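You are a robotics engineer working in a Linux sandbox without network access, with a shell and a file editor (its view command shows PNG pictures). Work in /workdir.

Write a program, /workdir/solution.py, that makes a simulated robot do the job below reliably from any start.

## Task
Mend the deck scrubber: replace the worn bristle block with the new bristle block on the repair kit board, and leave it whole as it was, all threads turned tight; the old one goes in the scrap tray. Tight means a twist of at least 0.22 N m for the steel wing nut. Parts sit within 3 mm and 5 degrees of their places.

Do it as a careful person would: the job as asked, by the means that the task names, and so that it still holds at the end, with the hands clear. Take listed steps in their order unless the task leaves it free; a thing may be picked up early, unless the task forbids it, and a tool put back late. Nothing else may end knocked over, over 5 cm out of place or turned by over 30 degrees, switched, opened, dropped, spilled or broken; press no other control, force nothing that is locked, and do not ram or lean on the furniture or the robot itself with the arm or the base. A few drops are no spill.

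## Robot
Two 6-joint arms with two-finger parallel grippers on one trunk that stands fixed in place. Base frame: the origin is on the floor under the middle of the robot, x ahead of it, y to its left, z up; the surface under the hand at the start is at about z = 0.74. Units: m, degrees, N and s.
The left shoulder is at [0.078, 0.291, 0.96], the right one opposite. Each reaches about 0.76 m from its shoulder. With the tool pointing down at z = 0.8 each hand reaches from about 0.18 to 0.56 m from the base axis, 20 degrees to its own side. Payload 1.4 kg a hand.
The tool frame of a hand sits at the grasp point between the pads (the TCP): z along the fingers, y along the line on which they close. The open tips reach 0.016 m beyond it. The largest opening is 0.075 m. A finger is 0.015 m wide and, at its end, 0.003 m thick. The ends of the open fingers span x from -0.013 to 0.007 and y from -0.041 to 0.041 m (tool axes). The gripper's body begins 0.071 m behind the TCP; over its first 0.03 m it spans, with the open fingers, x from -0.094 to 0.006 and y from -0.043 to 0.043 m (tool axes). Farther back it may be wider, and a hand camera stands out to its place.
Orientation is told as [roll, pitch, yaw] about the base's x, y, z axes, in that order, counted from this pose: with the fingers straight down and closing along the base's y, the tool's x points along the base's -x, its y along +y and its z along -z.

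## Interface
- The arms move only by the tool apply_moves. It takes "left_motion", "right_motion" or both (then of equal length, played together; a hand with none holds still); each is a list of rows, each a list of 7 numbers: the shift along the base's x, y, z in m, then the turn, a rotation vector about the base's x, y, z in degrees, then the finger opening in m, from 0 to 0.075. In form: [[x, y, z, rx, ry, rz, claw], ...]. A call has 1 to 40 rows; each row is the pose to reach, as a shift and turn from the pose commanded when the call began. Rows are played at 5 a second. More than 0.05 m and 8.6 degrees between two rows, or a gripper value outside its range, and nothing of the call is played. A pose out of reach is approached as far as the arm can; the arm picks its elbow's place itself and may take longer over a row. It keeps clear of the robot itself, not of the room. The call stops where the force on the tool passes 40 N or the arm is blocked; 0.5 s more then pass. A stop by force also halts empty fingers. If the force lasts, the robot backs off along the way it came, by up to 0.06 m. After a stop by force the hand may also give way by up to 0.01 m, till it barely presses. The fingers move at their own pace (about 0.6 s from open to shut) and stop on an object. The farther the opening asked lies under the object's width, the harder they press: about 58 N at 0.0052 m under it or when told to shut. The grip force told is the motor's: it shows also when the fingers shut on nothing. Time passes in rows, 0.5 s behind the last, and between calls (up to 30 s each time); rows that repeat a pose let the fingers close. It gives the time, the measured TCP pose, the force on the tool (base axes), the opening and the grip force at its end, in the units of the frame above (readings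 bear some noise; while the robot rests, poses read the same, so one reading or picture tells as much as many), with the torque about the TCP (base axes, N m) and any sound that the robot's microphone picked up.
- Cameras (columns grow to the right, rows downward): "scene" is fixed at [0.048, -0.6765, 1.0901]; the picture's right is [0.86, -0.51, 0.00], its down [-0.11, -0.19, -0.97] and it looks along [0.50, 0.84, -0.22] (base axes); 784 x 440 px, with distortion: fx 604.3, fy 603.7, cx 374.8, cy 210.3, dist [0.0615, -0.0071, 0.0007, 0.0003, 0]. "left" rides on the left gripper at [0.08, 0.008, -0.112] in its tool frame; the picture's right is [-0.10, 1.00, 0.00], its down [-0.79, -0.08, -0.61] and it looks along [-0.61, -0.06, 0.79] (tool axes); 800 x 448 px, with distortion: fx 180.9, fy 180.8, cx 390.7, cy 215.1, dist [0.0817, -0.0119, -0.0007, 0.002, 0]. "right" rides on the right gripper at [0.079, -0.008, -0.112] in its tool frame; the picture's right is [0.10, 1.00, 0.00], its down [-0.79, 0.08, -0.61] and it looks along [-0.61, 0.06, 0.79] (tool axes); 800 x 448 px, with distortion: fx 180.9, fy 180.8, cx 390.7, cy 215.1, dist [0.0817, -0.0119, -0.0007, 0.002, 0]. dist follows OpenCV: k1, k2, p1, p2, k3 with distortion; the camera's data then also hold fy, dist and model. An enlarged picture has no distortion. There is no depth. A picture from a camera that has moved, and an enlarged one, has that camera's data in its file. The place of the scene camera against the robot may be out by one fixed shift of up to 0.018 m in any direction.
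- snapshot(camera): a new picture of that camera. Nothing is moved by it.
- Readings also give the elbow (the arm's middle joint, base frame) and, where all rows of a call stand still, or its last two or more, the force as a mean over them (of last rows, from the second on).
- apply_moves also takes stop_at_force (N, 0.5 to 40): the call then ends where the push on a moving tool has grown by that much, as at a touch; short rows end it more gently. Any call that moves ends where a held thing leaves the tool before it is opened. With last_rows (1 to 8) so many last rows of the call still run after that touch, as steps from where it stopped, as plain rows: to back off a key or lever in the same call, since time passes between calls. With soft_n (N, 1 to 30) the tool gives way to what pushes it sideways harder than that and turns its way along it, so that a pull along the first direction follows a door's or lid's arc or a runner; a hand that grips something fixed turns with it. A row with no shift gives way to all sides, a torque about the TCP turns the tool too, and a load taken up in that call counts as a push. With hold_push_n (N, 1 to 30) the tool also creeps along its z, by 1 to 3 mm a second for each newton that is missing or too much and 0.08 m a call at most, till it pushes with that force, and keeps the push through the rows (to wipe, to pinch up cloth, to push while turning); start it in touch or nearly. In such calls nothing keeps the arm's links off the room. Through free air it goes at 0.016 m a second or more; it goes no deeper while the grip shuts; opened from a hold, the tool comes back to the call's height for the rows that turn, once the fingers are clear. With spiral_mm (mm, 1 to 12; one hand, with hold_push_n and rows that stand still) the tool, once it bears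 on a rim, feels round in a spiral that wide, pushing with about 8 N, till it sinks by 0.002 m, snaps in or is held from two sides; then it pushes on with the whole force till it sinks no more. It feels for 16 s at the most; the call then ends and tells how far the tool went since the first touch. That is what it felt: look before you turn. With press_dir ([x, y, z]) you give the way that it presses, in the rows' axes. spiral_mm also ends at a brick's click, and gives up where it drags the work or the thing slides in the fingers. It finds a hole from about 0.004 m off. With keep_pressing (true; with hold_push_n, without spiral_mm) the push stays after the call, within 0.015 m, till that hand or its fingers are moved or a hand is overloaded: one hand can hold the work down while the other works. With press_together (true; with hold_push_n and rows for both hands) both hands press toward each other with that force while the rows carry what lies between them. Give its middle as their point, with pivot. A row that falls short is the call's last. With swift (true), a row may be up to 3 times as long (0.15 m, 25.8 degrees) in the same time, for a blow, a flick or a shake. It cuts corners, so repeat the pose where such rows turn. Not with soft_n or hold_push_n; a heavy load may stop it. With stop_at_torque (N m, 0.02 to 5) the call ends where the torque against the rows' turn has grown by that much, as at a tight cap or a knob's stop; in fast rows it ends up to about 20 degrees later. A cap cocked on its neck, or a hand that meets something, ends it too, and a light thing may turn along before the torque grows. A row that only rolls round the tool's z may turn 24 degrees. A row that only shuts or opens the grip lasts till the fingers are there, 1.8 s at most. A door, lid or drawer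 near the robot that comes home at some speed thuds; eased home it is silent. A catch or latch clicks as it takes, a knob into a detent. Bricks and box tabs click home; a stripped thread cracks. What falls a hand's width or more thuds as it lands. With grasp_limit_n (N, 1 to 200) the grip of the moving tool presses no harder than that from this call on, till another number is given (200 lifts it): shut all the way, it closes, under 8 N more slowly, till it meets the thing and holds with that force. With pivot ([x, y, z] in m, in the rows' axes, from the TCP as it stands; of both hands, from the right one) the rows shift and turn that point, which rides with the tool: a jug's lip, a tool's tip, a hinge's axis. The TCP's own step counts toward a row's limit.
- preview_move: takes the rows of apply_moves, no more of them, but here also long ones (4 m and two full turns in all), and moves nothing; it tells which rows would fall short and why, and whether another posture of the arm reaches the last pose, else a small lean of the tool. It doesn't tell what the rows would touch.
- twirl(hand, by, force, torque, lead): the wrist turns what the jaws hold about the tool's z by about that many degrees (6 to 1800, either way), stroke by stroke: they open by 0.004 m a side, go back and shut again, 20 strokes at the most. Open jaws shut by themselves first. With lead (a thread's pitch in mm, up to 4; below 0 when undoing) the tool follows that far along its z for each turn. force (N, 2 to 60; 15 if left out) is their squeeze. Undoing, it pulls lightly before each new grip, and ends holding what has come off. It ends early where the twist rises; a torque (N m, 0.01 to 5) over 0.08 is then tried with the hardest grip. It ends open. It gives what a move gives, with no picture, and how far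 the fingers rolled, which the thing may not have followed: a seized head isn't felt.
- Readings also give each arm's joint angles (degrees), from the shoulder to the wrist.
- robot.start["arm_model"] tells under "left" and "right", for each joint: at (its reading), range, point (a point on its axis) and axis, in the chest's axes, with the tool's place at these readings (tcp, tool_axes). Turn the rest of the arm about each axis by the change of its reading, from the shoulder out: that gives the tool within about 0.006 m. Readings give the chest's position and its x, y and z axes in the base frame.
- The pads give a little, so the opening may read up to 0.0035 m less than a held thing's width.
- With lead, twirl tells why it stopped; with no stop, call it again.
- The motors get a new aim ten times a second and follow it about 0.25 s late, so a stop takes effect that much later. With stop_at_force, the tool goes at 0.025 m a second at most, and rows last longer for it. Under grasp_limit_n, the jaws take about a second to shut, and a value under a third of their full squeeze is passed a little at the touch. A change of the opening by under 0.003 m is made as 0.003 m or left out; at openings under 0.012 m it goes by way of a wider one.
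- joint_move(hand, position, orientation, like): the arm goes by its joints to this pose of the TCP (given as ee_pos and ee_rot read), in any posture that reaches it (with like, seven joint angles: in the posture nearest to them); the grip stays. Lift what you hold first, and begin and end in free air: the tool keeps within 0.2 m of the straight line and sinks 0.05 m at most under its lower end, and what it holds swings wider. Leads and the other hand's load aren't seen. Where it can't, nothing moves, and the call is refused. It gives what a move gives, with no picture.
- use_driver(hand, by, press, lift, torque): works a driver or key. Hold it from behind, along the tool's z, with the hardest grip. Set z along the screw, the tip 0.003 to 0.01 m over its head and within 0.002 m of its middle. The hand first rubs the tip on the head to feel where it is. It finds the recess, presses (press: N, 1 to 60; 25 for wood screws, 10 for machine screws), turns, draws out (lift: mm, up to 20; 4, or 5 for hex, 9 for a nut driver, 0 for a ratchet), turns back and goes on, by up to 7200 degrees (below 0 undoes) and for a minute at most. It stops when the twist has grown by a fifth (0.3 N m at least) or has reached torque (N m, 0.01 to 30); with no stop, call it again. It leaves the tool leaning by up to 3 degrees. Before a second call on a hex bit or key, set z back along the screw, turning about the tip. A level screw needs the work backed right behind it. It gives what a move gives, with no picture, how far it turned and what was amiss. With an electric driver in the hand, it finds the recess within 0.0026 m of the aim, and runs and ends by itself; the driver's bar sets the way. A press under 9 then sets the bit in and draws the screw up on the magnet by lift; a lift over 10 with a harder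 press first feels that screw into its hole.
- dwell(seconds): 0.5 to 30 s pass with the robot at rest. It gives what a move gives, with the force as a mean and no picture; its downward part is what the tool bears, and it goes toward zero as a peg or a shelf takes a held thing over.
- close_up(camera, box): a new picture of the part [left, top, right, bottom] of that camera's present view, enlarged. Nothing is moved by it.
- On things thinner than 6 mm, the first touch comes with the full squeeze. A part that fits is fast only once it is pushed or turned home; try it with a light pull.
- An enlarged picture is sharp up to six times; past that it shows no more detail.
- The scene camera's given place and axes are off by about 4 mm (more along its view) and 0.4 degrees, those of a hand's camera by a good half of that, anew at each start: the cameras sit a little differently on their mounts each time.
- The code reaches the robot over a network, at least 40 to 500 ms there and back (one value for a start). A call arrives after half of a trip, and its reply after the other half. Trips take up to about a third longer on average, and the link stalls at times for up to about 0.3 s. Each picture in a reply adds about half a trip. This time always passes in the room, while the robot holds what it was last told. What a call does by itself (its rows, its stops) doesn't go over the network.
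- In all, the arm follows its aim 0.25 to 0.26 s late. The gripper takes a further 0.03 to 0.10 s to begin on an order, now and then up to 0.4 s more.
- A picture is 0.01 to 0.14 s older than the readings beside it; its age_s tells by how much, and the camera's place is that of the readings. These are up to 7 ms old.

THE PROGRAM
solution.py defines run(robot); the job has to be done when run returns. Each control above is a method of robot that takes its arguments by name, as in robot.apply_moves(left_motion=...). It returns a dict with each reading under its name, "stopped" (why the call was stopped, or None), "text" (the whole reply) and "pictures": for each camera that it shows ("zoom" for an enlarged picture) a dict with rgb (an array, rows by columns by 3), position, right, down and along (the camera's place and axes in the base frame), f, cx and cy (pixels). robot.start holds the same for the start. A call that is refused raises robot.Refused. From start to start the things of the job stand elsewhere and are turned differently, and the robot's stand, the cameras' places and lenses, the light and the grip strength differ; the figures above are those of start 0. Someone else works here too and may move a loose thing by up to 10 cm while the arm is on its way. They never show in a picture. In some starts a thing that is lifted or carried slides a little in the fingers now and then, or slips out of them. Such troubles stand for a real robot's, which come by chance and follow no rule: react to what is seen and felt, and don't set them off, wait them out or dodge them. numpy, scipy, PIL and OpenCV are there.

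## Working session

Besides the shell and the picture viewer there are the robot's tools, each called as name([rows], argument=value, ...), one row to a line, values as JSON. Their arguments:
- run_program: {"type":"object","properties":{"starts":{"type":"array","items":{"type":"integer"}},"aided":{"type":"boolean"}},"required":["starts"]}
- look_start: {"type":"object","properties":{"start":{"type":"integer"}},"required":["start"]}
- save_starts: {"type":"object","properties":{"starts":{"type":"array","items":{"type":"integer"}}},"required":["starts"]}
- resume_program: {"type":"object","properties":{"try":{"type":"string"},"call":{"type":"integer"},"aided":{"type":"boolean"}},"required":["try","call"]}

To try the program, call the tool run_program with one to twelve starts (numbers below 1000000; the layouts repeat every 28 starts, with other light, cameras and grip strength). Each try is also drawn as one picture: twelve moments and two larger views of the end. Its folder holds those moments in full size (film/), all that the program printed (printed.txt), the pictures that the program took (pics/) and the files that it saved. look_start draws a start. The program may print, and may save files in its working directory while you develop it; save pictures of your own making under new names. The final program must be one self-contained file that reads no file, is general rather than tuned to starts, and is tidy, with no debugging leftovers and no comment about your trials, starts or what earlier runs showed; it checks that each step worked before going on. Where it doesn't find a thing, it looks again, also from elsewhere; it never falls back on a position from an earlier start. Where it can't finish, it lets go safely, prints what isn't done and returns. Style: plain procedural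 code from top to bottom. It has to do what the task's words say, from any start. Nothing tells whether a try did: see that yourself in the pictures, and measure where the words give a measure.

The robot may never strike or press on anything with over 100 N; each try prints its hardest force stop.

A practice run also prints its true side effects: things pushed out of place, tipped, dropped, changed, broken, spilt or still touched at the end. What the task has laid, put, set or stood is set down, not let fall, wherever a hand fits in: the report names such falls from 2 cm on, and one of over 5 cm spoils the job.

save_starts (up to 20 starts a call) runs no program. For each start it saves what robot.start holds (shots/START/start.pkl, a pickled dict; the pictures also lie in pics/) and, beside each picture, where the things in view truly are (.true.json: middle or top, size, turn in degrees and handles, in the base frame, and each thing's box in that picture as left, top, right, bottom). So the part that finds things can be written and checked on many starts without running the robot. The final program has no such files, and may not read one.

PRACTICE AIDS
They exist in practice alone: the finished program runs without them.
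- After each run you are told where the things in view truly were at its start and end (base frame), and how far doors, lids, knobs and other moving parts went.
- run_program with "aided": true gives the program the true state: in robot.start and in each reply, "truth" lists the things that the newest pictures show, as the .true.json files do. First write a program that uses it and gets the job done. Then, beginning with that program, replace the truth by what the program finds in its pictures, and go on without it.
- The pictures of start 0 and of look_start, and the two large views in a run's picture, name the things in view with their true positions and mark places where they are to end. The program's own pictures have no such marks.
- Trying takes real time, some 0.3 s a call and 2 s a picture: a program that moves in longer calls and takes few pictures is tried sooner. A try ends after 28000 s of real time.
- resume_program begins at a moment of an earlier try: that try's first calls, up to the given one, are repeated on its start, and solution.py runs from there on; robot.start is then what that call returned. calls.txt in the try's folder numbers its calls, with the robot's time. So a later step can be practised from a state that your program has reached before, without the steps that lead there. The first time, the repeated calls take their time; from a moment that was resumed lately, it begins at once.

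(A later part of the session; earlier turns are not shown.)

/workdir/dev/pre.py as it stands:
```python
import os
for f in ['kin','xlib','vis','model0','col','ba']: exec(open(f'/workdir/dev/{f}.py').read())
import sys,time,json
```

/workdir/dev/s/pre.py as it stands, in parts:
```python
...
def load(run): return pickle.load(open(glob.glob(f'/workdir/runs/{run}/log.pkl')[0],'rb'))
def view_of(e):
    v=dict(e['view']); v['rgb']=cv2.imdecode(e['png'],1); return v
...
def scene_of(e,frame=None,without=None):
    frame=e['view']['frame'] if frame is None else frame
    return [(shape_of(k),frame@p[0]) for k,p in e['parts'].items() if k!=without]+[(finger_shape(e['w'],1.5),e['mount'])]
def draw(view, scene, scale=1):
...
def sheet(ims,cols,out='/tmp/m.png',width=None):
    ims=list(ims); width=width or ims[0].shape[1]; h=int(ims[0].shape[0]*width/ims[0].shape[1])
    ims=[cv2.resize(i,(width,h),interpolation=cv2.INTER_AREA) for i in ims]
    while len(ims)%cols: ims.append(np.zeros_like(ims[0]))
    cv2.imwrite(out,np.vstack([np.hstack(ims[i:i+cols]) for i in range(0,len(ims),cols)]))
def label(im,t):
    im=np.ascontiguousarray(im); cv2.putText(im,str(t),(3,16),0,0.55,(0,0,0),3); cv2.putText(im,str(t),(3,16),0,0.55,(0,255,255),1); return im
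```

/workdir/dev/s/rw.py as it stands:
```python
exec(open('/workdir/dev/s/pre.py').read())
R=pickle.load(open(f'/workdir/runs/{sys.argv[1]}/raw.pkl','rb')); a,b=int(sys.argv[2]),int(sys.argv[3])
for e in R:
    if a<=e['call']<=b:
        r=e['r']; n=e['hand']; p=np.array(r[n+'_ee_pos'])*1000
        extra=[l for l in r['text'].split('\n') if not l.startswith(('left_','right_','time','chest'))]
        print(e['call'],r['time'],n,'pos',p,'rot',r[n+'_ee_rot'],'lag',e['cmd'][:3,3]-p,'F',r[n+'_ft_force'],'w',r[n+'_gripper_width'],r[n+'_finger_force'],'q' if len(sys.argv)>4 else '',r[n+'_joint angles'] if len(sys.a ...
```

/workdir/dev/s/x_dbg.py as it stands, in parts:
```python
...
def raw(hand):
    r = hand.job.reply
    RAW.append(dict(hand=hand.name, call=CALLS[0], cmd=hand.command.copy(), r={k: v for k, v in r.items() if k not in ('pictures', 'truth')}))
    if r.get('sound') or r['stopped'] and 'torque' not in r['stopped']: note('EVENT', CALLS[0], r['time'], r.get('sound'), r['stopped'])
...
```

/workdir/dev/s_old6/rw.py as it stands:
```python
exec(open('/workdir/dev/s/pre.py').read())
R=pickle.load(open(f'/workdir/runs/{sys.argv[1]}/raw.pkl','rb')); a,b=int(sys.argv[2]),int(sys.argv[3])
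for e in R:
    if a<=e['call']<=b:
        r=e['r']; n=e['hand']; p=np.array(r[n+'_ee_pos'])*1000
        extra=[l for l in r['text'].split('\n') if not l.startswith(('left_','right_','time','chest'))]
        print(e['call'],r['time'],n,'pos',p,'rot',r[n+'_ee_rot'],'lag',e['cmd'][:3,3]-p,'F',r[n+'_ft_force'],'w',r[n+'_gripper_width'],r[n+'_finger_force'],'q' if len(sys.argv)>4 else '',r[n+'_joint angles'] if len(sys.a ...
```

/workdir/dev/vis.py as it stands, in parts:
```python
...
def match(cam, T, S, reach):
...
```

```bash
cd /workdir/dev/s; python3 rw.py 038_start37 560 576 q | cut -c1-250; python3 - <<'EOF'
import pickle,numpy as np
R=pickle.load(open(f'/workdir/runs/038_start21/raw.pkl','rb'))
print([(e['call'],e['r']['right_joint angles'][3]) for e in R if e['hand']=='right' and e['r']['right_joint angles'][3]<40])
EOF
sed -n '/===== fit_new/,/===== put_bar/p' /workdir/runs/038_start21/notes.txt | cut -c1-200 | head -60
```

```text
560 974.7 right pos [451.8   7.8 834.7] rot [-3.4, -9.4, -41.7] lag [1.83 0.52 2.67] F [1.8, 0.4, -1.7] w 0.0128 0.1 q [36.5, 65.9, 0.0, 35.1, 80.4, 99.9, 78.6] right joints allow a turn about the tool's z of: [30.0, -10.0]
561 976.1 right pos [446.2   3.2 858.6] rot [-3.1, -9.5, -41.7] lag [-0.44 -0.21  0.59] F [8.9, 7.0, -0.3] w 0.0128 0.0 q [36.5, 61.8, 0.0, 37.7, 81.6, 99.9, 78.6] right joints allow a turn about the tool's z of: [30.0, -10.0]
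562 980.0 right pos [450.6  -0.5 861.8] rot [-0.4, -4.5, 57.1] lag [5.66 6.78 3.64] F [2.8, 2.1, -2.1] w 0.0128 0.1 q [38.7, 71.5, 0.0, 18.1, 85.9, 88.9, -18.4] right hand out of reach, approached as far as the arm can: row 14 (row 14: joint 4 at its
563 983.8 right pos [446.8   5.7 857.9] rot [-2.8, -9.5, -40.9] lag [-0.6 -2.5  0.7] F [5.8, 5.2, 1.1] w 0.0128 0.1 q [36.7, 62.4, 0.0, 36.7, 81.7, 99.9, 77.9] right joints allow a turn about the tool's z of: [30.0, -10.0]
564 987.3 right pos [451.3   4.1 862.6] rot [-0.9, -5.8, 39.5] lag [4.96 2.18 2.84] F [-2.1, -2.2, 1.1] w 0.0128 0.0 q [38.2, 72.4, 0.0, 16.2, 85.6, 90.8, -1.3] right hand out of reach, approached as far as the arm can: row 12 (row 12: joint 4 at its
565 990.5 right pos [445.6   7.1 856.1] rot [-2.6, -8.9, -40.4] lag [ 1.2 -1.4  1.8] F [3.8, 1.7, -0.5] w 0.0128 0.2 q [36.7, 61.9, 0.0, 38.0, 80.6, 99.3, 77.4] right joints allow a turn about the tool's z of: [40.0, -10.0]
566 994.2 right pos [446.2   1.2 859.8] rot [-0.3, -4.1, 46.8] lag [10.06  5.08  5.64] F [2.4, 1.7, -1.6] w 0.0128 0.1 q [38.6, 72.6, 0.0, 16.5, 86.8, 89.7, -8.2] right hand out of reach, approached as far as the arm can: row 13 (row 13: joint 4 at i
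567 997.6 right pos [447.1  10.4 858. ] rot [-2.4, -9.0, -39.7] lag [-1.5 -3.3 -1.9] F [-8.4, -7.4, -1.9] w 0.0128 0.1 q [36.9, 63.5, 0.0, 34.5, 82.2, 99.3, 76.8] right joints allow a turn about the tool's z of: [40.0, -10.0]
568 1000.5 right pos [450.9   7.7 861.9] rot [-1.6, -6.5, 18.3] lag [ 5.36 -1.42  3.54] F [-2.6, -1.1, 0.9] w 0.0128 0.1 q [37.8, 71.9, 0.0, 17.3, 85.2, 93.6, 19.4] right hand out of reach, approached as far as the arm can: row 9 (row 9: joint 4 at i
569 1003.1 right pos [443.5   9.9 853.6] rot [-2.7, -8.4, -38.9] lag [3.61 0.49 4.4 ] F [-0.9, -1.2, -2.6] w 0.0128 0.1 q [37.0, 62.6, 0.0, 37.3, 80.7, 98.8, 76.2] right joints allow a turn about the tool's z of: [40.0, -10.0]
570 1006.4 right pos [446.7   4.  858.6] rot [-1.1, -4.8, 33.4] lag [9.56 2.28 6.84] F [-2.7, -1.8, 0.8] w 0.0128 0.0 q [38.3, 72.0, 0.0, 18.0, 85.4, 91.5, 4.9] right hand out of reach, approached as far as the arm can: row 11 (row 11: joint 4 at its
571 1009.4 right pos [443.5  11.1 853.6] rot [-2.4, -7.9, -38.0] lag [-0.01 -1.19 -0.  ] F [-4.2, -3.3, -0.3] w 0.0128 0.1 q [37.0, 62.6, 0.0, 37.4, 80.3, 98.3, 75.1] right joints allow a turn about the tool's z of: [40.0, -10.0]
572 1012.3 right pos [447.    6.1 858.6] rot [-1.2, -5.2, 23.2] lag [9.26 0.18 6.84] F [-3.6, -1.7, 1.0] w 0.0128 0.0 q [37.9, 72.3, 0.0, 17.4, 85.6, 92.5, 14.6] right hand out of reach, approached as far as the arm can: row 9 (row 9: joint 4 at its 
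573 1015.1 right pos [440.9  11.  849.6] rot [-2.6, -7.3, -37.4] lag [2.61 0.1  4.  ] F [0.2, 0.0, -2.6] w 0.0128 0.0 q [36.9, 62.2, 0.0, 39.0, 79.3, 97.7, 74.5] right joints allow a turn about the tool's z of: [40.0, -10.0]
574 1016.3 right pos [440.2  10.8 856.9] rot [-2.8, -7.1, -37.5] lag [0.73 0.2  2.19] F [-0.9, -0.8, -1.6] w 0.0128 0.1 q [36.9, 62.6, 0.0, 36.8, 81.5, 97.6, 74.6] right joints allow a turn about the tool's z of: [40.0, -10.0]
575 1019.0 right pos [440.    5.5 855.3] rot [-2.3, -3.7, 12.8] lag [16.26  0.78 10.14] F [2.2, 1.8, -2.4] w 0.0128 0.0 q [37.9, 72.8, 0.0, 17.2, 87.6, 93.7, 25.1] right hand out of reach, approached as far as the arm can: row 8 (row 8: joint 4 at it
576 1021.4 right pos [440.6  11.1 856.6] rot [-2.8, -7.3, -37.3] lag [-0.39 -0.31  0.3 ] F [0.0, -0.7, -1.4] w 0.0128 0.1 q [37.0, 62.7, 0.0, 36.5, 81.5, 97.8, 74.5] right joints allow a turn about the tool's z of: [40.0, -10.0]
[(433, 30.6), (436, 30.6), (437, 16.2), (439, 36.0)]
===== fit_new_block 509.7
look right [-3.29 -0.06  2.37 -0.71 -0.39 -0.97] [0.5  0.36 0.31] 515
      #119 c339 t514
   merits [0.61 0.5  0.41]
see new block [  85.   -276.85   -0.      0.12    0.27  144.19] 0.52
      #120 c339 t514
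plan -90 20 0.0 True
see new block [  84.74 -277.      7.59   -1.61    1.7   143.66] 0.64
      #121 c341 t518
   merit 0.74
see new block [  84.36 -276.29    7.15   -2.19    2.41  143.43] 0.68
      #122 c343 t520
   merit 0.64
   descend [-0.62 -0.47 -0.61]
see new block [  84.31 -277.3     8.25   -2.23   -1.28  143.63] 0.66
      #123 c348 t526
   held new block [-0.32  1.19  0.6  -2.94 -0.65  0.17] all [-0.32  1.19  0.6  -2.94 -0.65  0.17] w 59.1 at [  84.31 -277.3     8.25] 0.66
see new block [  83.83 -277.54   25.53    0.42    0.8   143.57] 0.64
      #124 c350 t527
   held new block [-0.04  0.09 -0.11  0.21  0.05 -0.02] all [-0.36  1.27  0.49 -2.73 -0.6   0.14] w 59.1 at [  83.83 -277.54   25.53] 0.64
see new block [  69.31 -272.31   24.51    1.55    3.02  128.75] 0.72
      #125 c353 t530
   held new block [-0.06  0.56 -0.27  2.2   0.2  -0.4 ] all [-0.42  1.82  0.19 -0.52 -0.4  -0.25] w 59.1 at [  69.31 -272.31   24.51] 0.72
see new block [  58.35 -267.17   25.45    0.06    0.54  115.  ] 0.73
      #126 c356 t532
   held new block [-0.15 -0.66 -0.45 -0.1   0.03  0.09] all [-0.57  1.16 -0.26 -0.62 -0.37 -0.17] w 59.1 at [  58.35 -267.17   25.45] 0.73
see new block [  45.16 -261.79   26.61    0.05    0.18  100.38] 0.71
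      #127 c359 t534
   held new block [ 0.    0.03  0.03 -0.04  0.11 -0.07] all [-0.57  1.19 -0.22 -0.67 -0.26 -0.24] w 59.1 at [  45.16 -261.79   26.61] 0.71
see new block [  33.47 -254.54   26.05    0.18    0.19   86.24] 0.75
      #128 c362 t536
   held new block [-0.1  -0.23 -0.37  0.3  -0.04 -0.01] all [-0.67  0.95 -0.59 -0.36 -0.3  -0.25] w 59.1 at [  33.47 -254.54   26.05] 0.75
see new block [  20.4  -246.93   27.53   -0.67   -0.75   72.15] 0.71
      #129 c365 t538
   held new block [ 0.39  0.58  0.87 -0.54 -0.38  0.39] all [-0.29  1.54  0.28 -0.91 -0.68  0.14] w 59.1 at [  20.4  -246.93   27.53] 0.71
see new block [   7.79 -239.21   27.48   -0.14   -0.2    57.58] 0.67
      #130 c368 t541
   held new block [ 0.05 -0.12 -0.02 -0.26 -0.12  0.05] all [-0.24  1.42  0.26 -1.17 -0.8   0.19] w 59.1 at [   7.79 -239.21   27.48] 0.67
see new block [  -4.12 -230.45   27.77   -0.9    -1.55   43.67] 0.57
      #131 c371 t543
   held new block [ 0.11  0.12  0.61 -1.18 -0.92  0.68] all [-0.14  1.56  0.87 -2.35 -1.71  0.87] w 59.1 at [  -4.12 -230.45   27.77] 0.57
see new block [ -17.29 -222.38   26.6     2.33    1.56   27.7 ] 0.52
      #132 c374 t545
   held new block [-0.12  0.26 -0.65  2.27  0.75 -0.94] all [-0.25  1.79  0.21 -0.08 -0.97 -0.05] w 59.1 at [ -17.29 -222.38   26.6 ] 0.52
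see new block [ -27.39 -214.41   28.18   -0.25    0.27   14.47] 0.61
      #133 c377 t547
   held new block [-0.02 -0.05 -0.12 -0.04  0.14 -0.04] all [-0.26  1.74  0.09 -0.12 -0.83 -0.09] w 59.1 at [ -27.39 -214.41   28.18] 0.61
see new block [ -38.06 -205.84   27.15   -0.2     0.14    0.06] 0.67
      #134 c380 t550
   held new block [-0.03  0.03 -0.03 -0.05  0.09 -0.02] all [-0.3   1.77  0.06 -0.17 -0.74 -0.12] w 59.1 at [ -38.06 -205.84   27.15] 0.67
lowered [8.4] t 552.3 tip [ -29.18 -207.89   22.91] yaw -89.7 lag [-0.33  2.17 -6.62] F [ 1.75 -0.72  8.4 ] w 59.1 57.1  
   set down new block [ -38.71 -206.12    7.61   -0.18    0.14   -0.14]
see new block [ -40.4  -211.06    1.92   -1.32    0.98    1.1 ] 0.57
      #135 c385 t555
plan 0 25 0.0 False
see new block [ -32.07 -213.2     2.54   -0.41   -0.05    0.37] 0.52
      #136 c388 t560
   merit 0.49
see new block [ -35.94 -212.92    2.19   -1.72    0.69    0.35] 0.7
      #137 c390 t562
```

```bash
cd /workdir/dev/s; sed -n '/===== fit_new/,/===== put_bar/p' /workdir/runs/038_start21/notes.txt | grep -v "^see\|^      #" | cut -c1-200 | tail -32; python3 rw.py 038_start21 430 441 q | cut -c1-200; grep -H "^plan" /workdir/runs/038_*/notes.txt | cut -c19-
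```

```text
   held new block [-0.03  0.03 -0.03 -0.05  0.09 -0.02] all [-0.3   1.77  0.06 -0.17 -0.74 -0.12] w 59.1 at [ -38.06 -205.84   27.15] 0.67
lowered [8.4] t 552.3 tip [ -29.18 -207.89   22.91] yaw -89.7 lag [-0.33  2.17 -6.62] F [ 1.75 -0.72  8.4 ] w 59.1 57.1  
   set down new block [ -38.71 -206.12    7.61   -0.18    0.14   -0.14]
plan 0 25 0.0 False
   merit 0.49
   merit 0.53
   descend [-0.36  0.38 -0.83]
   held new block [ 1.7   0.26 -0.16  0.33  0.18  0.28] all [ 1.7   0.26 -0.16  0.33  0.18  0.28] w 32.0 at [ -33.36 -213.19    1.94] 0.68
   held new block [-0.19 -0.28  1.11 -0.47 -1.06 -0.44] all [ 1.51 -0.02  0.95 -0.13 -0.88 -0.15] w 32.0 at [ -32.41 -214.49   25.73] 0.71
   held new block [ 0.1  -0.02  0.08 -0.04 -0.3  -0.06] all [ 1.61 -0.04  1.03 -0.17 -1.18 -0.21] w 32.0 at [ -54.26 -216.17   25.37] 0.69
   held new block [ 0.    0.    0.03 -0.02 -0.02 -0.02] all [ 1.61 -0.04  1.05 -0.19 -1.2  -0.23] w 32.0 at [ -54.07 -194.22   28.77] 0.68
   held new block [-0.08  0.   -0.21  0.03  0.39  0.03] all [ 1.54 -0.03  0.84 -0.16 -0.8  -0.2 ] w 32.0 at [ -53.12 -149.67   26.42] 0.68
look right [-8.25 -3.66 -0.71  0.72 -0.52 -0.25] [0.65 0.65 0.67] 362
   held new block [ 0.05  0.   -0.1   0.02  0.02  0.04] all [ 1.59 -0.03  0.75 -0.14 -0.78 -0.15] w 32.0 at [ -53.47 -124.9    26.43] 0.66
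   held new block [-0.01  0.   -0.38  0.1   0.46 -0.04] all [ 1.59 -0.03  0.37 -0.03 -0.32 -0.2 ] w 32.0 at [-53.12 -75.98  26.2 ] 0.68
   held new block [-0.11  0.01  0.11 -0.15  0.01 -0.04] all [ 1.48 -0.02  0.48 -0.18 -0.31 -0.23] w 32.0 at [-54.16 -27.24  26.91] 0.64
look right [-1.65 -0.4  -5.16  0.89 -0.52  1.04] [0.46 0.57 0.57] 505
look right [-1.17  2.86  0.82 -0.19  0.65 -0.61] [0.51 0.52 0.2 ] 568
   held new block [-0.03 -0.07 -0.49  0.04  0.65 -0.04] all [ 1.45 -0.09 -0.01 -0.14  0.34 -0.28] w 32.0 at [-44.84 -24.81  20.67] 0.67
look right [ 0.15 -1.25 -1.91  0.   -0.94  0.55] [0.5  0.55 0.23] 632
   held new block [ 0.11  0.06  0.37  0.03 -0.59  0.11] all [ 1.56 -0.03  0.35 -0.12 -0.25 -0.16] w 32.0 at [-30.03 -28.54  15.41] 0.66
slide -20 t 592.1 tip [-10.6  -28.17  26.92] yaw -0.06 lag [-0.74  1.24 -2.37] F [-6.75 -5.14  0.2 ] w 32.7 17.8  
slide -10 t 593.3 tip [ -2.19 -28.88  26.26] yaw 0.2 lag [ 0.77  1.95 -1.9 ] F [-4.84 -4.05 -1.1 ] w 32.7 17.3  
slide 0 t 594.5 tip [  8.25 -28.23  26.07] yaw 0.1 lag [ 0.37  1.27 -1.62] F [-5.45 -5.05 -1.3 ] w 32.7 17.1  
slide 15 t 595.9 tip [ 23.67 -28.53  26.4 ] yaw 0.23 lag [-0.04  1.56 -1.96] F [-7.75 -5.03 -1.2 ] w 32.7 17.1  
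slide 30 t 597.2 tip [ 37.73 -28.06  26.53] yaw 0.15 lag [ 0.88  1.1  -2.1 ] F [-6.45 -5.44 -0.8 ] w 32.7 18.3  
home t 598.6 tip [ 44.23 -28.95  24.24] yaw 0.58 lag [ 8.03  2.07 -0.55] F [ 7.46  6.63 -1.2 ] w 32.7 17.6  
look right [-1.75  0.33  1.46  0.23  0.92  0.13] [0.42 0.43 0.46 0.43 0.45 0.46 0.29 0.24 0.31 0.24] 891
   held new block [ 1.41 -0.18  0.93 -0.12 -2.34 -0.22] all [ 2.97 -0.21  1.29 -0.24 -2.59 -0.38] w 32.7 at [ 35.75 -28.89  11.62] 0.61
look right [ 0.37 -0.17 -3.76 -0.45  0.04 -0.07] [0.5  0.51 0.5 ] 826
CHECKPOINT fit_new_block call 438 t 603.5
===== put_bar_back 603.5
430 594.5 right pos [482.3   9.  785.2] rot [-1.9, -20.4, 2.3] lag [ 0.36  1.27 -1.62] F [-5.4, -5.1, -1.3] w 0.0327 17.1 q [37.7, 60.0, 0.0, 58.6, 45.6, 103.2, 33.9] right joints allow a turn about t
431 595.9 right pos [497.4   9.  785.5] rot [-2.0, -20.4, 2.4] lag [-0.06  1.56 -1.96] F [-7.7, -5.1, -1.2] w 0.0327 17.1 q [36.7, 63.8, 0.0, 51.1, 49.1, 103.0, 32.9] right joints allow a turn about t
432 597.2 right pos [511.1   9.7 785.6] rot [-2.0, -20.4, 2.3] lag [ 0.87  1.11 -2.1 ] F [-6.4, -5.5, -0.8] w 0.0327 18.3 q [36.0, 68.3, 0.0, 42.3, 53.3, 102.8, 32.2] right joints allow a turn about t
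433 598.6 right pos [517.5   8.8 784. ] rot [-2.0, -18.7, 2.6] lag [ 8.01  2.15 -0.55] F [7.4, 6.7, -1.2] w 0.0327 17.6 q [35.2, 74.2, 0.0, 30.6, 60.3, 101.6, 31.4] right joints allow a turn about the
436 601.7 right pos [523.   10.5 785.8] rot [-1.4, -19.9, 2.3] lag [ 2.51  0.45 -2.35] F [2.9, 3.8, 0.3] w 0.0406 0.1 q [35.0, 74.1, 0.0, 30.6, 59.1, 101.8, 31.3] right joints allow a turn about the t
437 603.5 right pos [519.9   8.7 833.6] rot [-1.4, -19.8, 2.4] lag [-2.08  0.69 -3.3 ] F [-1.7, -0.8, 1.1] w 0.0406 0.1 q [35.1, 75.8, 0.0, 16.2, 71.9, 101.8, 31.2] right joints allow a turn about the
439 604.9 right pos [510.4   0.5 857.1] rot [-1.1, -20.6, 2.0] lag [-4.06 -0.8  -3.44] F [-5.1, -3.4, -0.5] w 0.0406 0.0 q [35.0, 63.2, 0.0, 36.0, 64.0, 102.0, 31.5] right joints allow a turn about th
440 607.9 right pos [ 283.  -325.8  979.6] rot [1.2, -6.6, -0.2] lag [-0.35  0.89  0.07] F [1.1, 0.4, -1.1] w 0.0406 0.1 q [-6.8, -6.8, 0.0, 110.3, 70.0, 88.1, -6.5] right joints allow a turn about th
441 611.0 left pos [392.3  46.9 858.1] rot [1.8, -17.8, -89.6] lag [-0.02 -1.44 -1.45] F [-5.7, 2.8, -0.9] w 0.0469 0.1 q [36.8, 30.7, 0.0, 92.7, 44.2, 77.1, -51.1] left joints allow a turn about the 
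start12/notes.txt:plan 90 20 0.0 True
start12/notes.txt:plan 0 20 0.0 False
start17/notes.txt:plan 0 40 0.0 False
start17/notes.txt:plan 90 25 -45.0 True
start17/notes.txt:plan 0 40 0.0 False
start17/notes.txt:plan 90 25 -45.0 True
start17/notes.txt:plan 0 35 0.0 False
start17/notes.txt:plan 90 25 -45.0 True
start17/notes.txt:plan 0 30 0.0 False
start19/notes.txt:plan -90 20 15.0 True
start19/notes.txt:plan 0 25 0.0 False
start21/notes.txt:plan -90 20 0.0 True
start21/notes.txt:plan 0 25 0.0 False
start23/notes.txt:plan 90 20 0.0 True
start23/notes.txt:plan 0 25 0.0 False
start24/notes.txt:plan 90 25 -45.0 True
start24/notes.txt:plan 0 20 0.0 False
start25/notes.txt:plan -90 20 0.0 True
start25/notes.txt:plan -90 20 0.0 True
start25/notes.txt:plan 0 25 0.0 False
start26/notes.txt:plan 0 25 0.0 False
start27/notes.txt:plan 180 20 -60.0 True
start27/notes.txt:plan 0 25 0.0 False
start3/notes.txt:plan -90 30 0.0 True
start3/notes.txt:plan 0 20 0.0 False
start37/notes.txt:plan 90 25 -60.0 True
start37/notes.txt:plan 0 25 0.0 False
start39/notes.txt:plan 0 35 0.0 False
start39/notes.txt:plan 180 35 90.0 True
start39/notes.txt:plan 0 35 0.0 False
start39/notes.txt:plan 180 35 90.0 True
start39/notes.txt:plan 0 35 0.0 False
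start39/notes.txt:plan 180 35 90.0 True
start39/notes.txt:plan 0 35 0.0 False
start39/notes.txt:plan 180 35 90.0 True
start39/notes.txt:plan 0 35 0.0 False
```

```bash
cd /workdir/dev/s; for s in 12 25 3 37 24 39; do echo "=== $s"; grep -B7 "TROUBLE the right hand has lost\|TROUBLE the new block is not\|TROUBLE the clamp bar is not where" /workdir/runs/038_start$s/notes.txt | cut -c1-190; done
```

```text
=== 12
look right [-2.73  2.75 -0.36 -0.43  0.16 -0.17] [0.35 0.5  0.5 ] 887
      #147 c421 t587
see new block [ 34.63 -27.26  10.57  -0.36   2.3    0.26] 0.67
      #148 c422 t587
   held new block [-0.16  0.19  0.04  0.52  0.66  0.35] all [-1.22  0.23  0.19  0.73  1.17  0.03] w 32.5 at [ 34.63 -27.26  10.57] 0.67
look right [  4.74 -12.7  -11.61   1.     2.21   0.94] [0.12 0.15 0.16 0.15 0.13 0.17 0.15 0.1  0.21 0.14] 782
      #149 c425 t591
TROUBLE the right hand has lost sight of the holder 590.6
=== 25
   merits [0.57 0.46 0.39]
see new block [  71.12 -240.02    0.03   -0.32    1.47  163.6 ] 0.75
      #100 c303 t461
plan -90 20 0.0 True
see new block [  50.72 -211.04    2.8    -1.28   -0.03  -18.  ] 0.12
      #101 c305 t465
   merit -0.37
TROUBLE the new block is not where it was 465.2
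=== 3
look right [ 8.6   0.31  0.08 -0.8   0.3   1.75] [0.32 0.64 0.63] 493
      #1 c13 t18
brass [2. 1. 1. 1.]
nut hand right 7
===== take_nut_off 21.4
look right [-10.47   6.01  -6.98  -2.31   1.7   -0.22] [0.11 0.15 0.25 0.12 0.15 0.12 0.29 0.1  0.15 0.1 ] 570
      #2 c16 t26
TROUBLE the right hand has lost sight of the holder 25.7
=== 37
see new block [ 18.92 -27.79  11.02   0.06   3.12  -0.1 ] 0.64
      #148 c430 t777
   held new block [ 1.25 -0.02 -0.5  -0.15 -3.01 -0.07] all [ 2.18 -0.4   3.13 -0.93 -2.71 -0.36] w 32.6 at [ 18.92 -27.79  11.02] 0.64
look right [ 0.2   2.75 -0.62 -0.21  0.17 -0.04] [0.54 0.54 0.53] 906
      #149 c433 t783
see new block [ 18.62 -27.6   10.93  -0.22   2.19  -0.03] 0.7
      #150 c433 t783
TROUBLE the new block is not home 783.3
=== 24
      #170 c467 t649
see clamp bar [-78.34  -0.78  -0.69  -0.33   0.77  -0.19] 0.89
      #171 c467 t649
look left [-0.25 -0.99 -0.07  0.55  0.19  0.02] [0.61 0.61 0.61] 642
      #172 c469 t651
see clamp bar [-79.12  -4.91  -4.77  -0.31   1.46   0.1 ] 0.47
      #173 c469 t651
TROUBLE the clamp bar is not where it was 651.0
=== 39
      #145 c418 t591
CHECKPOINT fit_new_block call 418 t 591.1
===== put_bar_back 591.1
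look left [-7.15  3.61 -7.85 -3.54 -0.26 -3.1 ] [0.34 0.34 0.4  0.29 0.32 0.35 0.43 0.28 0.35 0.34] 564
      #146 c424 t601
see clamp bar [-73.42   1.08   0.42  -0.53   1.32  -0.69] 0.33
      #147 c424 t601
TROUBLE the clamp bar is not where it was 601.1
--
holder left [509.6 -39.3 749. ] 46.0 0.62
look left [  6.89 -42.81   5.43  10.32   1.72   1.  ] [0.48 0.59 0.59] 509
      #151 c433 t615
look left [-6.9   9.17  0.69  2.73 -0.64  0.56] [0.23 0.24 0.25 0.36 0.22 0.58] 624
      #152 c436 t619
see clamp bar [-97.33   0.09  -3.46   3.28 -15.4    2.41] 0.12
      #153 c436 t619
TROUBLE the clamp bar is not where it was 618.6
```

```bash
cd /workdir/dev/s; cat > ovs.py <<'EOF'
exec(open('/workdir/dev/s/pre.py').read())
ims=[]
for a in sys.argv[1:]:
    run,i=a.split(':'); e=load(run)[int(i)]
    ims.append(label(draw(view_of(e),scene_of(e)),f"{a} {e['hand']} {e['tag']} t={e['t']} {e['score']:.2f}"))
sheet(ims,min(2,len(ims)))
EOF
python3 ovs.py 038_start39:146 038_start3:2 038_start12:149 038_start24:173 038_start25:101 038_start37:149; sed -n '/===== fit_new/,/===== put_bar/p' /workdir/runs/038_start25/notes.txt | head -22 | cut -c1-150;  sed -n '/===== fit_new/,/===== put_bar/p' /workdir/runs/038_start37/notes.txt | grep -v "^see\|^      #" | tail -42 | cut -c1-170
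```

```text
===== fit_new_block 456.2
look right [-2.27  0.43  1.84  0.19 -0.46 -0.63] [0.39 0.42 0.53] 534
      #99 c303 t461
   merits [0.57 0.46 0.39]
see new block [  71.12 -240.02    0.03   -0.32    1.47  163.6 ] 0.75
      #100 c303 t461
plan -90 20 0.0 True
see new block [  50.72 -211.04    2.8    -1.28   -0.03  -18.  ] 0.12
      #101 c305 t465
   merit -0.37
TROUBLE the new block is not where it was 465.2
CHECKPOINT trouble305 call 305 t 465.2
look right [ 3.06  2.64  0.9  -0.28  0.41  0.03] [0.66 0.67 0.64] 473
      #102 c307 t468
   merits [0.6  0.53 0.42]
see new block [  -5.35 -192.24   -0.07    0.07   -1.53  163.72] 0.57
      #103 c307 t468
plan -90 20 0.0 True
see new block [  -3.64 -187.51    5.96   -1.48   -3.63  163.87] 0.79
      #104 c309 t473
   merit 0.76
see new block [  -3.46 -187.68    6.22   -2.19   -4.17  163.67] 0.76
   merit 0.56
   merit 0.67
   descend [ 2.37 -0.88  3.02]
   held new block [ 0.84 -0.21  3.79  0.1  -0.43 -0.12] all [ 0.84 -0.21  3.79  0.1  -0.43 -0.12] w 32.2 at [ -38.11 -206.54   -2.64] 0.72
   held new block [ 1.62  0.4   2.54  0.42 -5.72  0.77] all [ 2.45  0.18  6.34  0.51 -6.15  0.65] w 32.2 at [ -37.98 -206.38   24.68] 0.76
   held new block [ 0.15  0.04  0.02  0.04 -0.37  0.13] all [ 2.59  0.22  6.38  0.55 -6.51  0.78] w 32.2 at [ -37.31 -208.     30.3 ] 0.8
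   held new block [-0.02  0.   -0.01 -0.01  0.04 -0.  ] all [ 2.57  0.22  6.37  0.54 -6.48  0.78] w 32.2 at [ -38.88 -208.02   28.03] 0.78
   held new block [-1.35 -0.15 -0.94 -0.52  3.93 -0.41] all [ 1.34  0.06  5.29  0.01 -2.55  0.35] w 32.2 at [ -45.52 -206.41   24.52] 0.61
   held new block [-0.1  -0.21 -1.03 -0.71  1.59 -0.44] all [ 1.29 -0.15  4.25 -0.69 -0.96 -0.11] w 32.2 at [ -49.44 -207.16   25.16] 0.64
   held new block [-0.21 -0.18  0.29 -0.3  -0.03 -0.2 ] all [ 1.07 -0.32  4.53 -0.99 -0.99 -0.31] w 32.2 at [ -49.48 -208.14   29.84] 0.67
   held new block [-0.11 -0.01  0.06  0.14  0.09  0.05] all [ 0.96 -0.33  4.59 -0.85 -0.9  -0.26] w 32.2 at [ -53.94 -208.33   27.25] 0.67
   held new block [ 0.12 -0.05 -0.37 -0.03  0.29 -0.05] all [ 1.08 -0.39  4.23 -0.88 -0.61 -0.32] w 32.2 at [ -55.59 -150.91   26.33] 0.7
look right [-1.06 -2.39  3.92 -0.75  0.46 -0.82] [0.69 0.22 0.27] 382
   held new block [-0.01 -0.03 -0.06  0.    0.08 -0.04] all [ 1.08 -0.42  4.17 -0.87 -0.53 -0.36] w 32.2 at [ -55.96 -126.     27.3 ] 0.68
   held new block [ 0.05  0.03 -0.16 -0.01  0.12 -0.01] all [ 1.13 -0.39  4.01 -0.88 -0.42 -0.37] w 32.2 at [-55.81 -78.07  26.7 ] 0.67
   held new block [-0.26  0.02 -0.15  0.03  0.55  0.  ] all [ 0.87 -0.37  3.86 -0.85  0.14 -0.37] w 32.2 at [-54.01 -28.68  25.68] 0.65
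look right [ 2.21 -1.82 -4.5   0.42  0.15  1.15] [0.6  0.6  0.22] 515
look right [ 1.    0.79  1.85  0.1   1.45 -0.01] [0.53 0.53 0.23] 565
   held new block [ 0.02  0.01 -0.09 -0.    0.07  0.08] all [ 0.89 -0.36  3.77 -0.85  0.21 -0.29] w 32.2 at [-43.21 -27.33  20.52] 0.64
look right [-0.55 -0.79 -1.83  0.03 -0.88 -0.  ] [0.58 0.58 0.22] 614
   held new block [ 0.04 -0.01 -0.12  0.08  0.09 -0.03] all [ 0.93 -0.37  3.64 -0.77  0.3  -0.31] w 32.2 at [-31.55 -28.52  14.24] 0.65
slide -20 t 768.9 tip [-11.64 -28.47  23.38] yaw -0.14 lag [-0.22  0.45 -0.6 ] F [-6.3 -0.1  0.8] w 32.6 17.6  
slide -10 t 770.4 tip [ -4.2  -27.84  21.85] yaw -0.04 lag [ 2.2  -0.18  0.76] F [-5.49  1.37 -0.2 ] w 32.6 17.8  
slide 0 t 772.0 tip [  5.62 -27.22  22.06] yaw 0.06 lag [ 2.36 -0.77  0.52] F [-6.49  0.68 -0.8 ] w 32.6 18.0  
slide 15 t 773.8 tip [ 19.53 -27.89  22.34] yaw 0.05 lag [ 3.42 -0.11  0.22] F [-6.84  0.9  -1.  ] w 32.6 18.0  
slide 30 t 775.6 tip [ 26.41 -27.27  21.74] yaw -0.25 lag [11.13 -0.69  0.32] F [-10.52   1.25   2.9 ] w 32.6 17.6  
home t 777.3 tip [ 27.33 -26.51  21.12] yaw -0.15 lag [23.59 -1.45  0.21] F [-13.91   1.45   7.2 ] w 32.6 18.1  
look right [-0.07 -1.03  1.64 -0.23  1.37 -0.09] [0.56 0.56 0.28] 972
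   held new block [ 1.25 -0.02 -0.5  -0.15 -3.01 -0.07] all [ 2.18 -0.4   3.13 -0.93 -2.71 -0.36] w 32.6 at [ 18.92 -27.79  11.02] 0.64
look right [ 0.2   2.75 -0.62 -0.21  0.17 -0.04] [0.54 0.54 0.53] 906
TROUBLE the new block is not home 783.3
CHECKPOINT trouble433 call 433 t 783.3
look right [ 0.03 -0.53 -0.39  0.33 -0.74  0.09] [0.55 0.54 0.55] 859
look right [-0.43 -0.34 -0.54  0.03  0.35 -0.08] [0.58 0.58 0.58] 959
   descend [-0.19  0.14 -1.63]
slide 30 t 797.8 tip [ 35.82 -30.01  25.87] yaw -0.02 lag [ 2.67  0.61 -0.66] F [-8.76  0.72  0.4 ] w 32.6 14.9  
home t 799.7 tip [ 44.21 -28.17  26.1 ] yaw -0.02 lag [ 8.01 -1.12 -1.1 ] F [-10.81   0.69   3.  ] w 32.6 14.6  
look right [-0.09 -0.57  0.58  0.07 -0.41  0.25] [0.52 0.52 0.51] 899
   held new block [-0.18 -0.37 -0.21  0.39  0.38  0.08] all [-0.22  0.12 -0.45  0.52  0.38  0.07] w 32.6 at [ 34.55 -28.6   10.98] 0.62
look right [-0.3   0.96 -1.35  0.13 -0.32  0.02] [0.53 0.52 0.53] 838
CHECKPOINT fit_new_block call 448 t 805.8
===== put_bar_back 805.8
```

View /tmp/m.png

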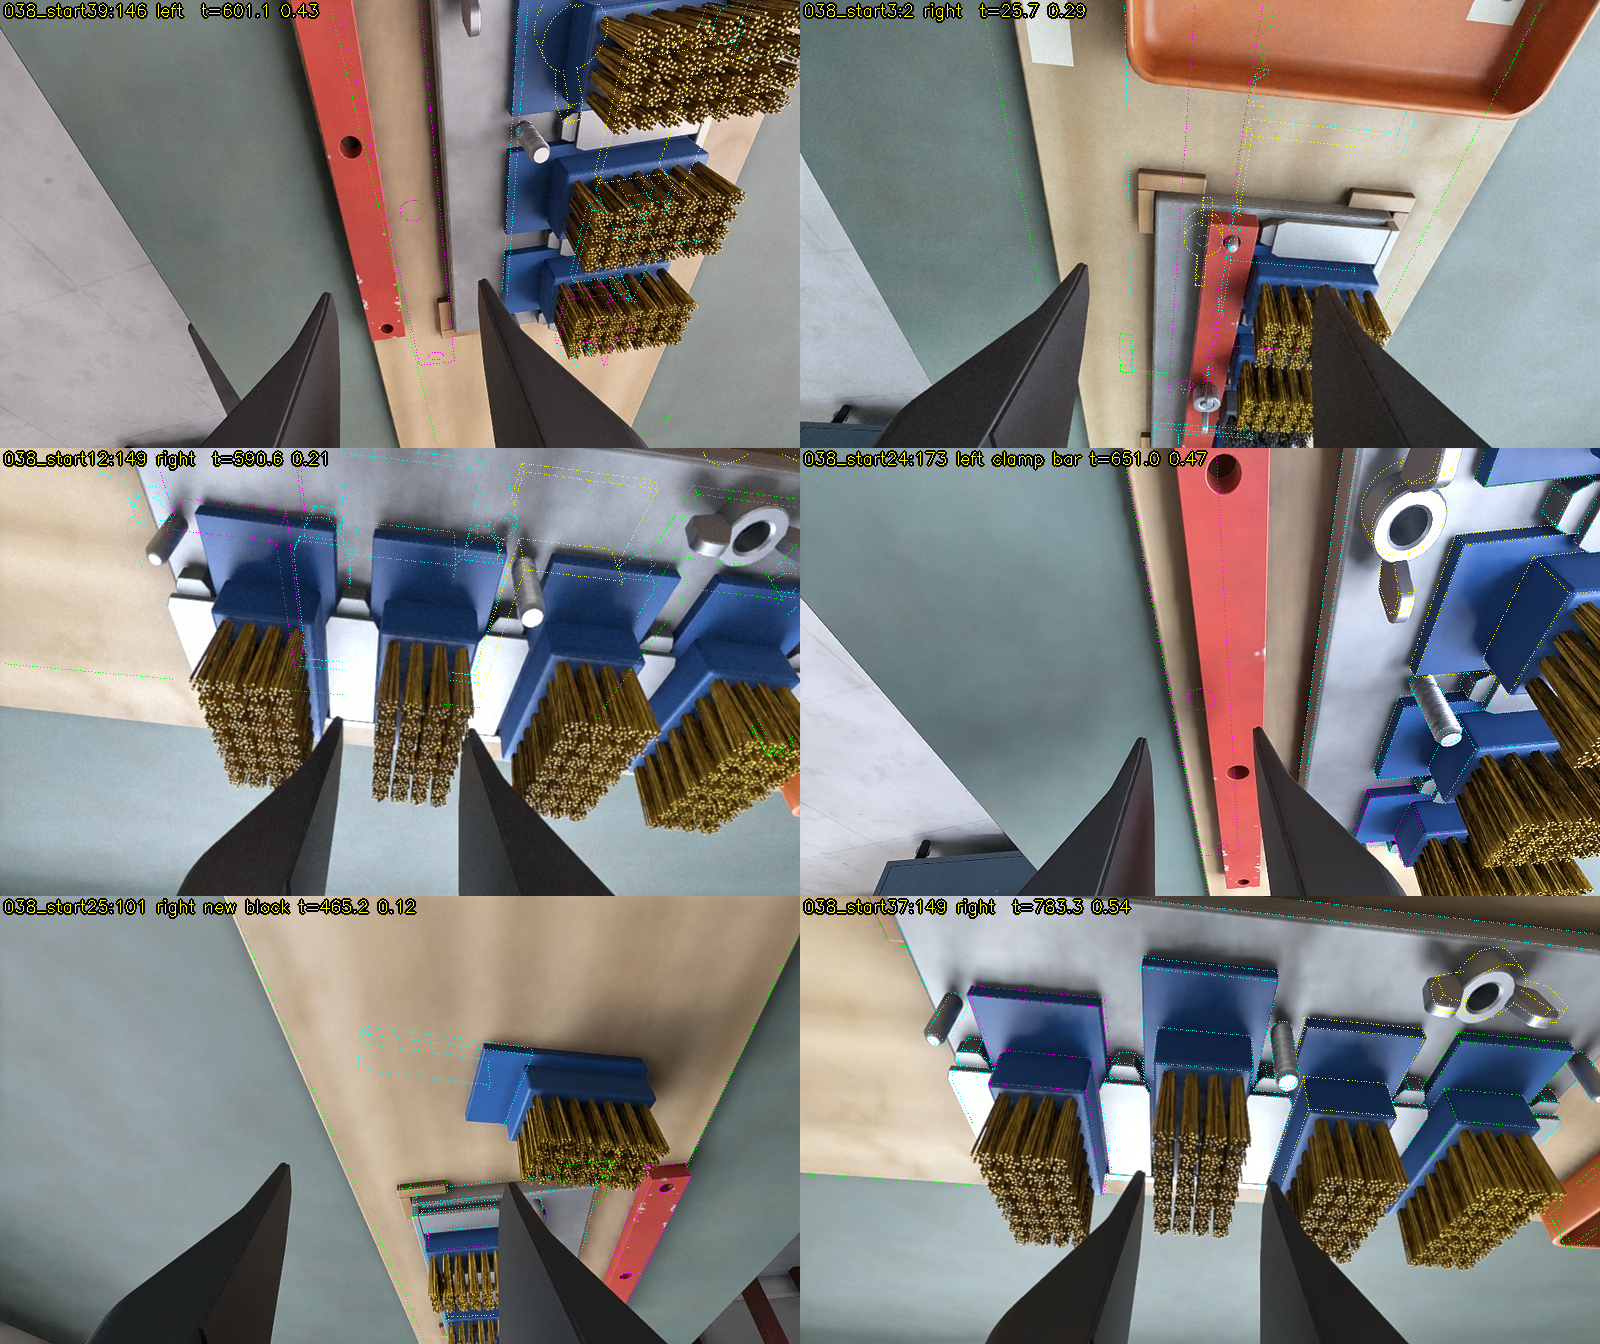

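```bash
cd /workdir/dev/s; head -22 /workdir/runs/038_start3/notes.txt | cut -c1-150; grep -H "^brass" /workdir/runs/03[78]_*/notes.txt | cut -c15-; python3 rw.py 038_start12 419 426 q | cut -c1-220; python3 ovs.py 038_start3:0 038_start3:1 038_start12:147 038_start12:149
```

```text
mount left [ 1.01 -0.13 -3.46 -0.02  0.03  0.02] 0.33
holder left [434.  13. 749.] 42.0 0.36
look left [-6.27 -1.1  -0.36 -0.59 -1.54  0.1 ] [0.47 0.65 0.64] 674
      #0 c7 t9
mount right [ 3.5  -0.41 -1.31 -0.06 -0.    0.07] 0.37
holder right [347. 100. 749.] 50.0 0.29
look right [ 8.6   0.31  0.08 -0.8   0.3   1.75] [0.32 0.64 0.63] 493
      #1 c13 t18
brass [2. 1. 1. 1.]
nut hand right 7
===== take_nut_off 21.4
look right [-10.47   6.01  -6.98  -2.31   1.7   -0.22] [0.11 0.15 0.25 0.12 0.15 0.12 0.29 0.1  0.15 0.1 ] 570
      #2 c16 t26
TROUBLE the right hand has lost sight of the holder 25.7
CHECKPOINT trouble16 call 16 t 25.7
holder right [431.24  17.26 749.  ] 48.0 0.77
look right [ 1.3   4.77  2.26 -0.76  1.02 -0.84] [0.69 0.7  0.7 ] 702
      #3 c18 t30
look right [-7.81  2.56 -4.7  -1.05 -0.04 -0.49] [0.23 0.67 0.66] 593
      #4 c20 t33
see wing nut [ 0.25 -0.44 28.42  0.   -0.    2.57] 0.67
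      #5 c20 t33
037_start12/notes.txt:brass [2. 0. 2. 2.]
037_start14/notes.txt:brass [2. 0. 2. 2.]
037_start15/notes.txt:brass [2. 0. 2. 2.]
037_start17/notes.txt:brass [2. 0. 2. 2.]
037_start19/notes.txt:brass [2. 0. 2. 2.]
037_start20/notes.txt:brass [2. 0. 2. 2.]
037_start21/notes.txt:brass [2.   0.   2.   1.97]
037_start24/notes.txt:brass [2. 0. 2. 2.]
037_start3/notes.txt:brass [2. 0. 2. 2.]
037_start4/notes.txt:brass [1.8 0.  2.  2. ]
037_start5/notes.txt:brass [2. 0. 2. 2.]
037_start6/notes.txt:brass [2. 0. 2. 2.]
038_start12/notes.txt:brass [2. 0. 2. 2.]
038_start17/notes.txt:brass [2. 0. 2. 2.]
038_start19/notes.txt:brass [2. 0. 2. 2.]
038_start21/notes.txt:brass [2. 0. 2. 2.]
038_start23/notes.txt:brass [2. 0. 2. 2.]
038_start24/notes.txt:brass [2. 0. 2. 2.]
038_start25/notes.txt:brass [2. 0. 2. 2.]
038_start26/notes.txt:brass [2. 0. 2. 2.]
038_start27/notes.txt:brass [2. 0. 2. 2.]
038_start3/notes.txt:brass [2. 1. 1. 1.]
038_start37/notes.txt:brass [1.86 0.   2.   2.  ]
038_start39/notes.txt:brass [2. 0. 2. 2.]
419 585.3 right pos [506.2  28.1 794. ] rot [2.1, -21.0, 1.0] lag [1.84 1.6  1.82] F [-9.3, -7.8, -1.1] w 0.0325 17.6 q [36.9, 66.2, 0.0, 44.8, 50.6, 100.4, 33.9] right joints allow a turn about the tool's z of: [80.0, -
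420 586.7 right pos [515.1  27.8 794.1] rot [2.0, -19.9, 1.2] lag [6.66 1.91 1.88] F [-11.3, -6.4, -1.2] w 0.0325 17.5 q [36.2, 71.6, 0.0, 33.9, 56.9, 99.6, 33.2] right joints allow a turn about the tool's z of: [80.0, -
423 589.0 right pos [519.8  29.6 792.8] rot [2.7, -21.1, 0.8] lag [1.96 0.11 3.18] F [7.3, 5.3, -0.7] w 0.0405 0.0 q [36.1, 71.2, 0.0, 35.2, 54.6, 99.8, 33.2] right joints allow a turn about the tool's z of: [80.0, -30.0
424 590.6 right pos [520.3  31.2 846.4] rot [3.4, -21.8, 0.9] lag [-5.63 -4.37 -2.8 ] F [-4.2, -1.6, 0.5] w 0.0408 0.4 q [36.1, 72.2, 0.0, 21.1, 66.7, 99.6, 32.9] right joints allow a turn about the tool's z of: [80.0, 0
426 593.1 right pos [503.8  20.  856.2] rot [2.4, -20.5, 1.1] lag [3.43 2.03 4.37] F [7.2, 5.2, -1.0] w 0.0405 0.0 q [36.2, 62.5, 0.0, 37.7, 61.5, 99.6, 33.1] right joints allow a turn about the tool's z of: [80.0, -150.
```

View /tmp/m.png

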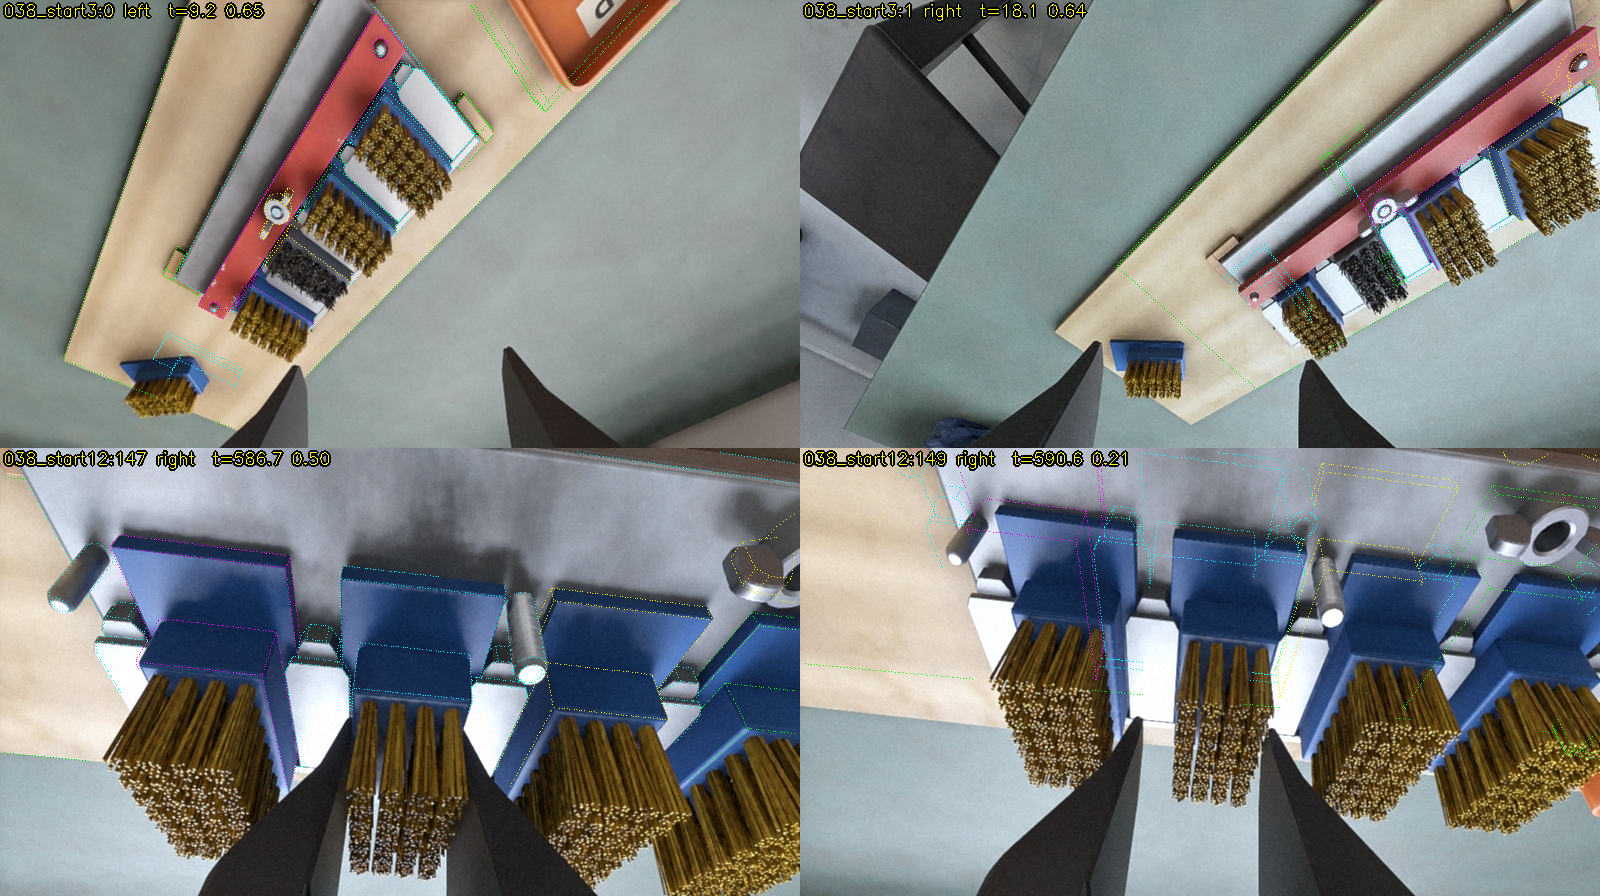

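```bash
cd /workdir/dev/s; python3 - <<'EOF'
import glob,re,collections,numpy as np
rows=collections.defaultdict(list)
for f in sorted(glob.glob('/workdir/runs/03[78]_*/notes.txt')):
    step='ready'; L=open(f).read().split('\n')
    for i,l in enumerate(L):
        if l.startswith('====='): step=l.split()[1]
        m=re.match(r'look (\w+) \[(.*?)\] \[(.*?)\] (\d+)',l)
        if m:
            d=np.array(m[2].split(),float); s=max(map(float,m[3].split())); c=int(m[4])
            nxt=' '.join(L[i+2].split()[:2]) if i+2<len(L) else ''
            if c<340 or s<0.45: rows[(step,m[1],re.sub(r'[\[\d\.\-]','',nxt))].append('%d/%.2f/%.0f'%(c,s,np.linalg.norm(d[:3])))
for k,v in rows.items(): print(k,len(v),' '.join(v[:16]))
EOF
```

```text
('take_nut_off', 'left', 'see wing') 140 302/0.70/3 300/0.72/2 296/0.68/1 290/0.70/0 296/0.69/1 298/0.70/1 298/0.71/1 303/0.69/1 299/0.70/0 302/0.70/1 305/0.69/0 292/0.73/4 301/0.73/3 287/0.70/1 321/0.67/0 300/0.71/1
('fit_new_block', 'right', 'TROUBLE the') 6 746/0.21/24 743/0.21/15 743/0.27/14 799/0.29/10 929/0.29/11 782/0.21/18
('fit_new_block', 'right', 'see new') 6 336/0.69/6 332/0.69/7 960/0.44/9 976/0.42/6 336/0.70/4 903/0.44/2
('put_bar_back', 'left', 'see clamp') 21 329/0.57/1 328/0.63/3 234/0.58/5 324/0.59/2 229/0.65/2 547/0.40/6 326/0.61/2 575/0.44/11 207/0.67/6 334/0.69/2 310/0.58/1 317/0.53/1 610/0.44/2 318/0.61/4 312/0.61/2 314/0.69/2
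('take_bar_off', 'left', 'see clamp') 2 510/0.42/3 584/0.44/1
('take_bar_off', 'left', 'TROUBLE the') 1 589/0.38/5
('fit_new_block', 'right', 'holder right') 2 313/0.35/87 357/0.31/69
('scrap_worn_block', 'left', 'look left') 1 954/0.44/1
('scrap_worn_block', 'left', 'descend ') 2 997/0.43/1 1020/0.44/1
('scrap_worn_block', 'left', 'tray ') 22 168/0.53/40 151/0.61/46 199/0.60/23 198/0.61/17 176/0.59/13 185/0.60/11 174/0.58/19 180/0.74/18 145/0.56/31 169/0.73/38 172/0.56/30 487/0.44/12 172/0.53/36 158/0.67/55 209/0.64/23 171/0.63/24
('scrap_worn_block', 'left', 'TROUBLE the') 8 1055/0.16/16 976/0.17/5 1078/0.19/16 1066/0.38/16 1003/0.24/10 1065/0.18/19 1036/0.28/18 1003/0.24/14
('put_bar_back', 'left', 'TROUBLE the') 4 570/0.39/19 593/0.29/21 584/0.38/25 593/0.36/35
('take_nut_off', 'right', 'TROUBLE the') 1 570/0.29/14
('put_bar_back', 'left', 'merits ') 1 659/0.28/35
```

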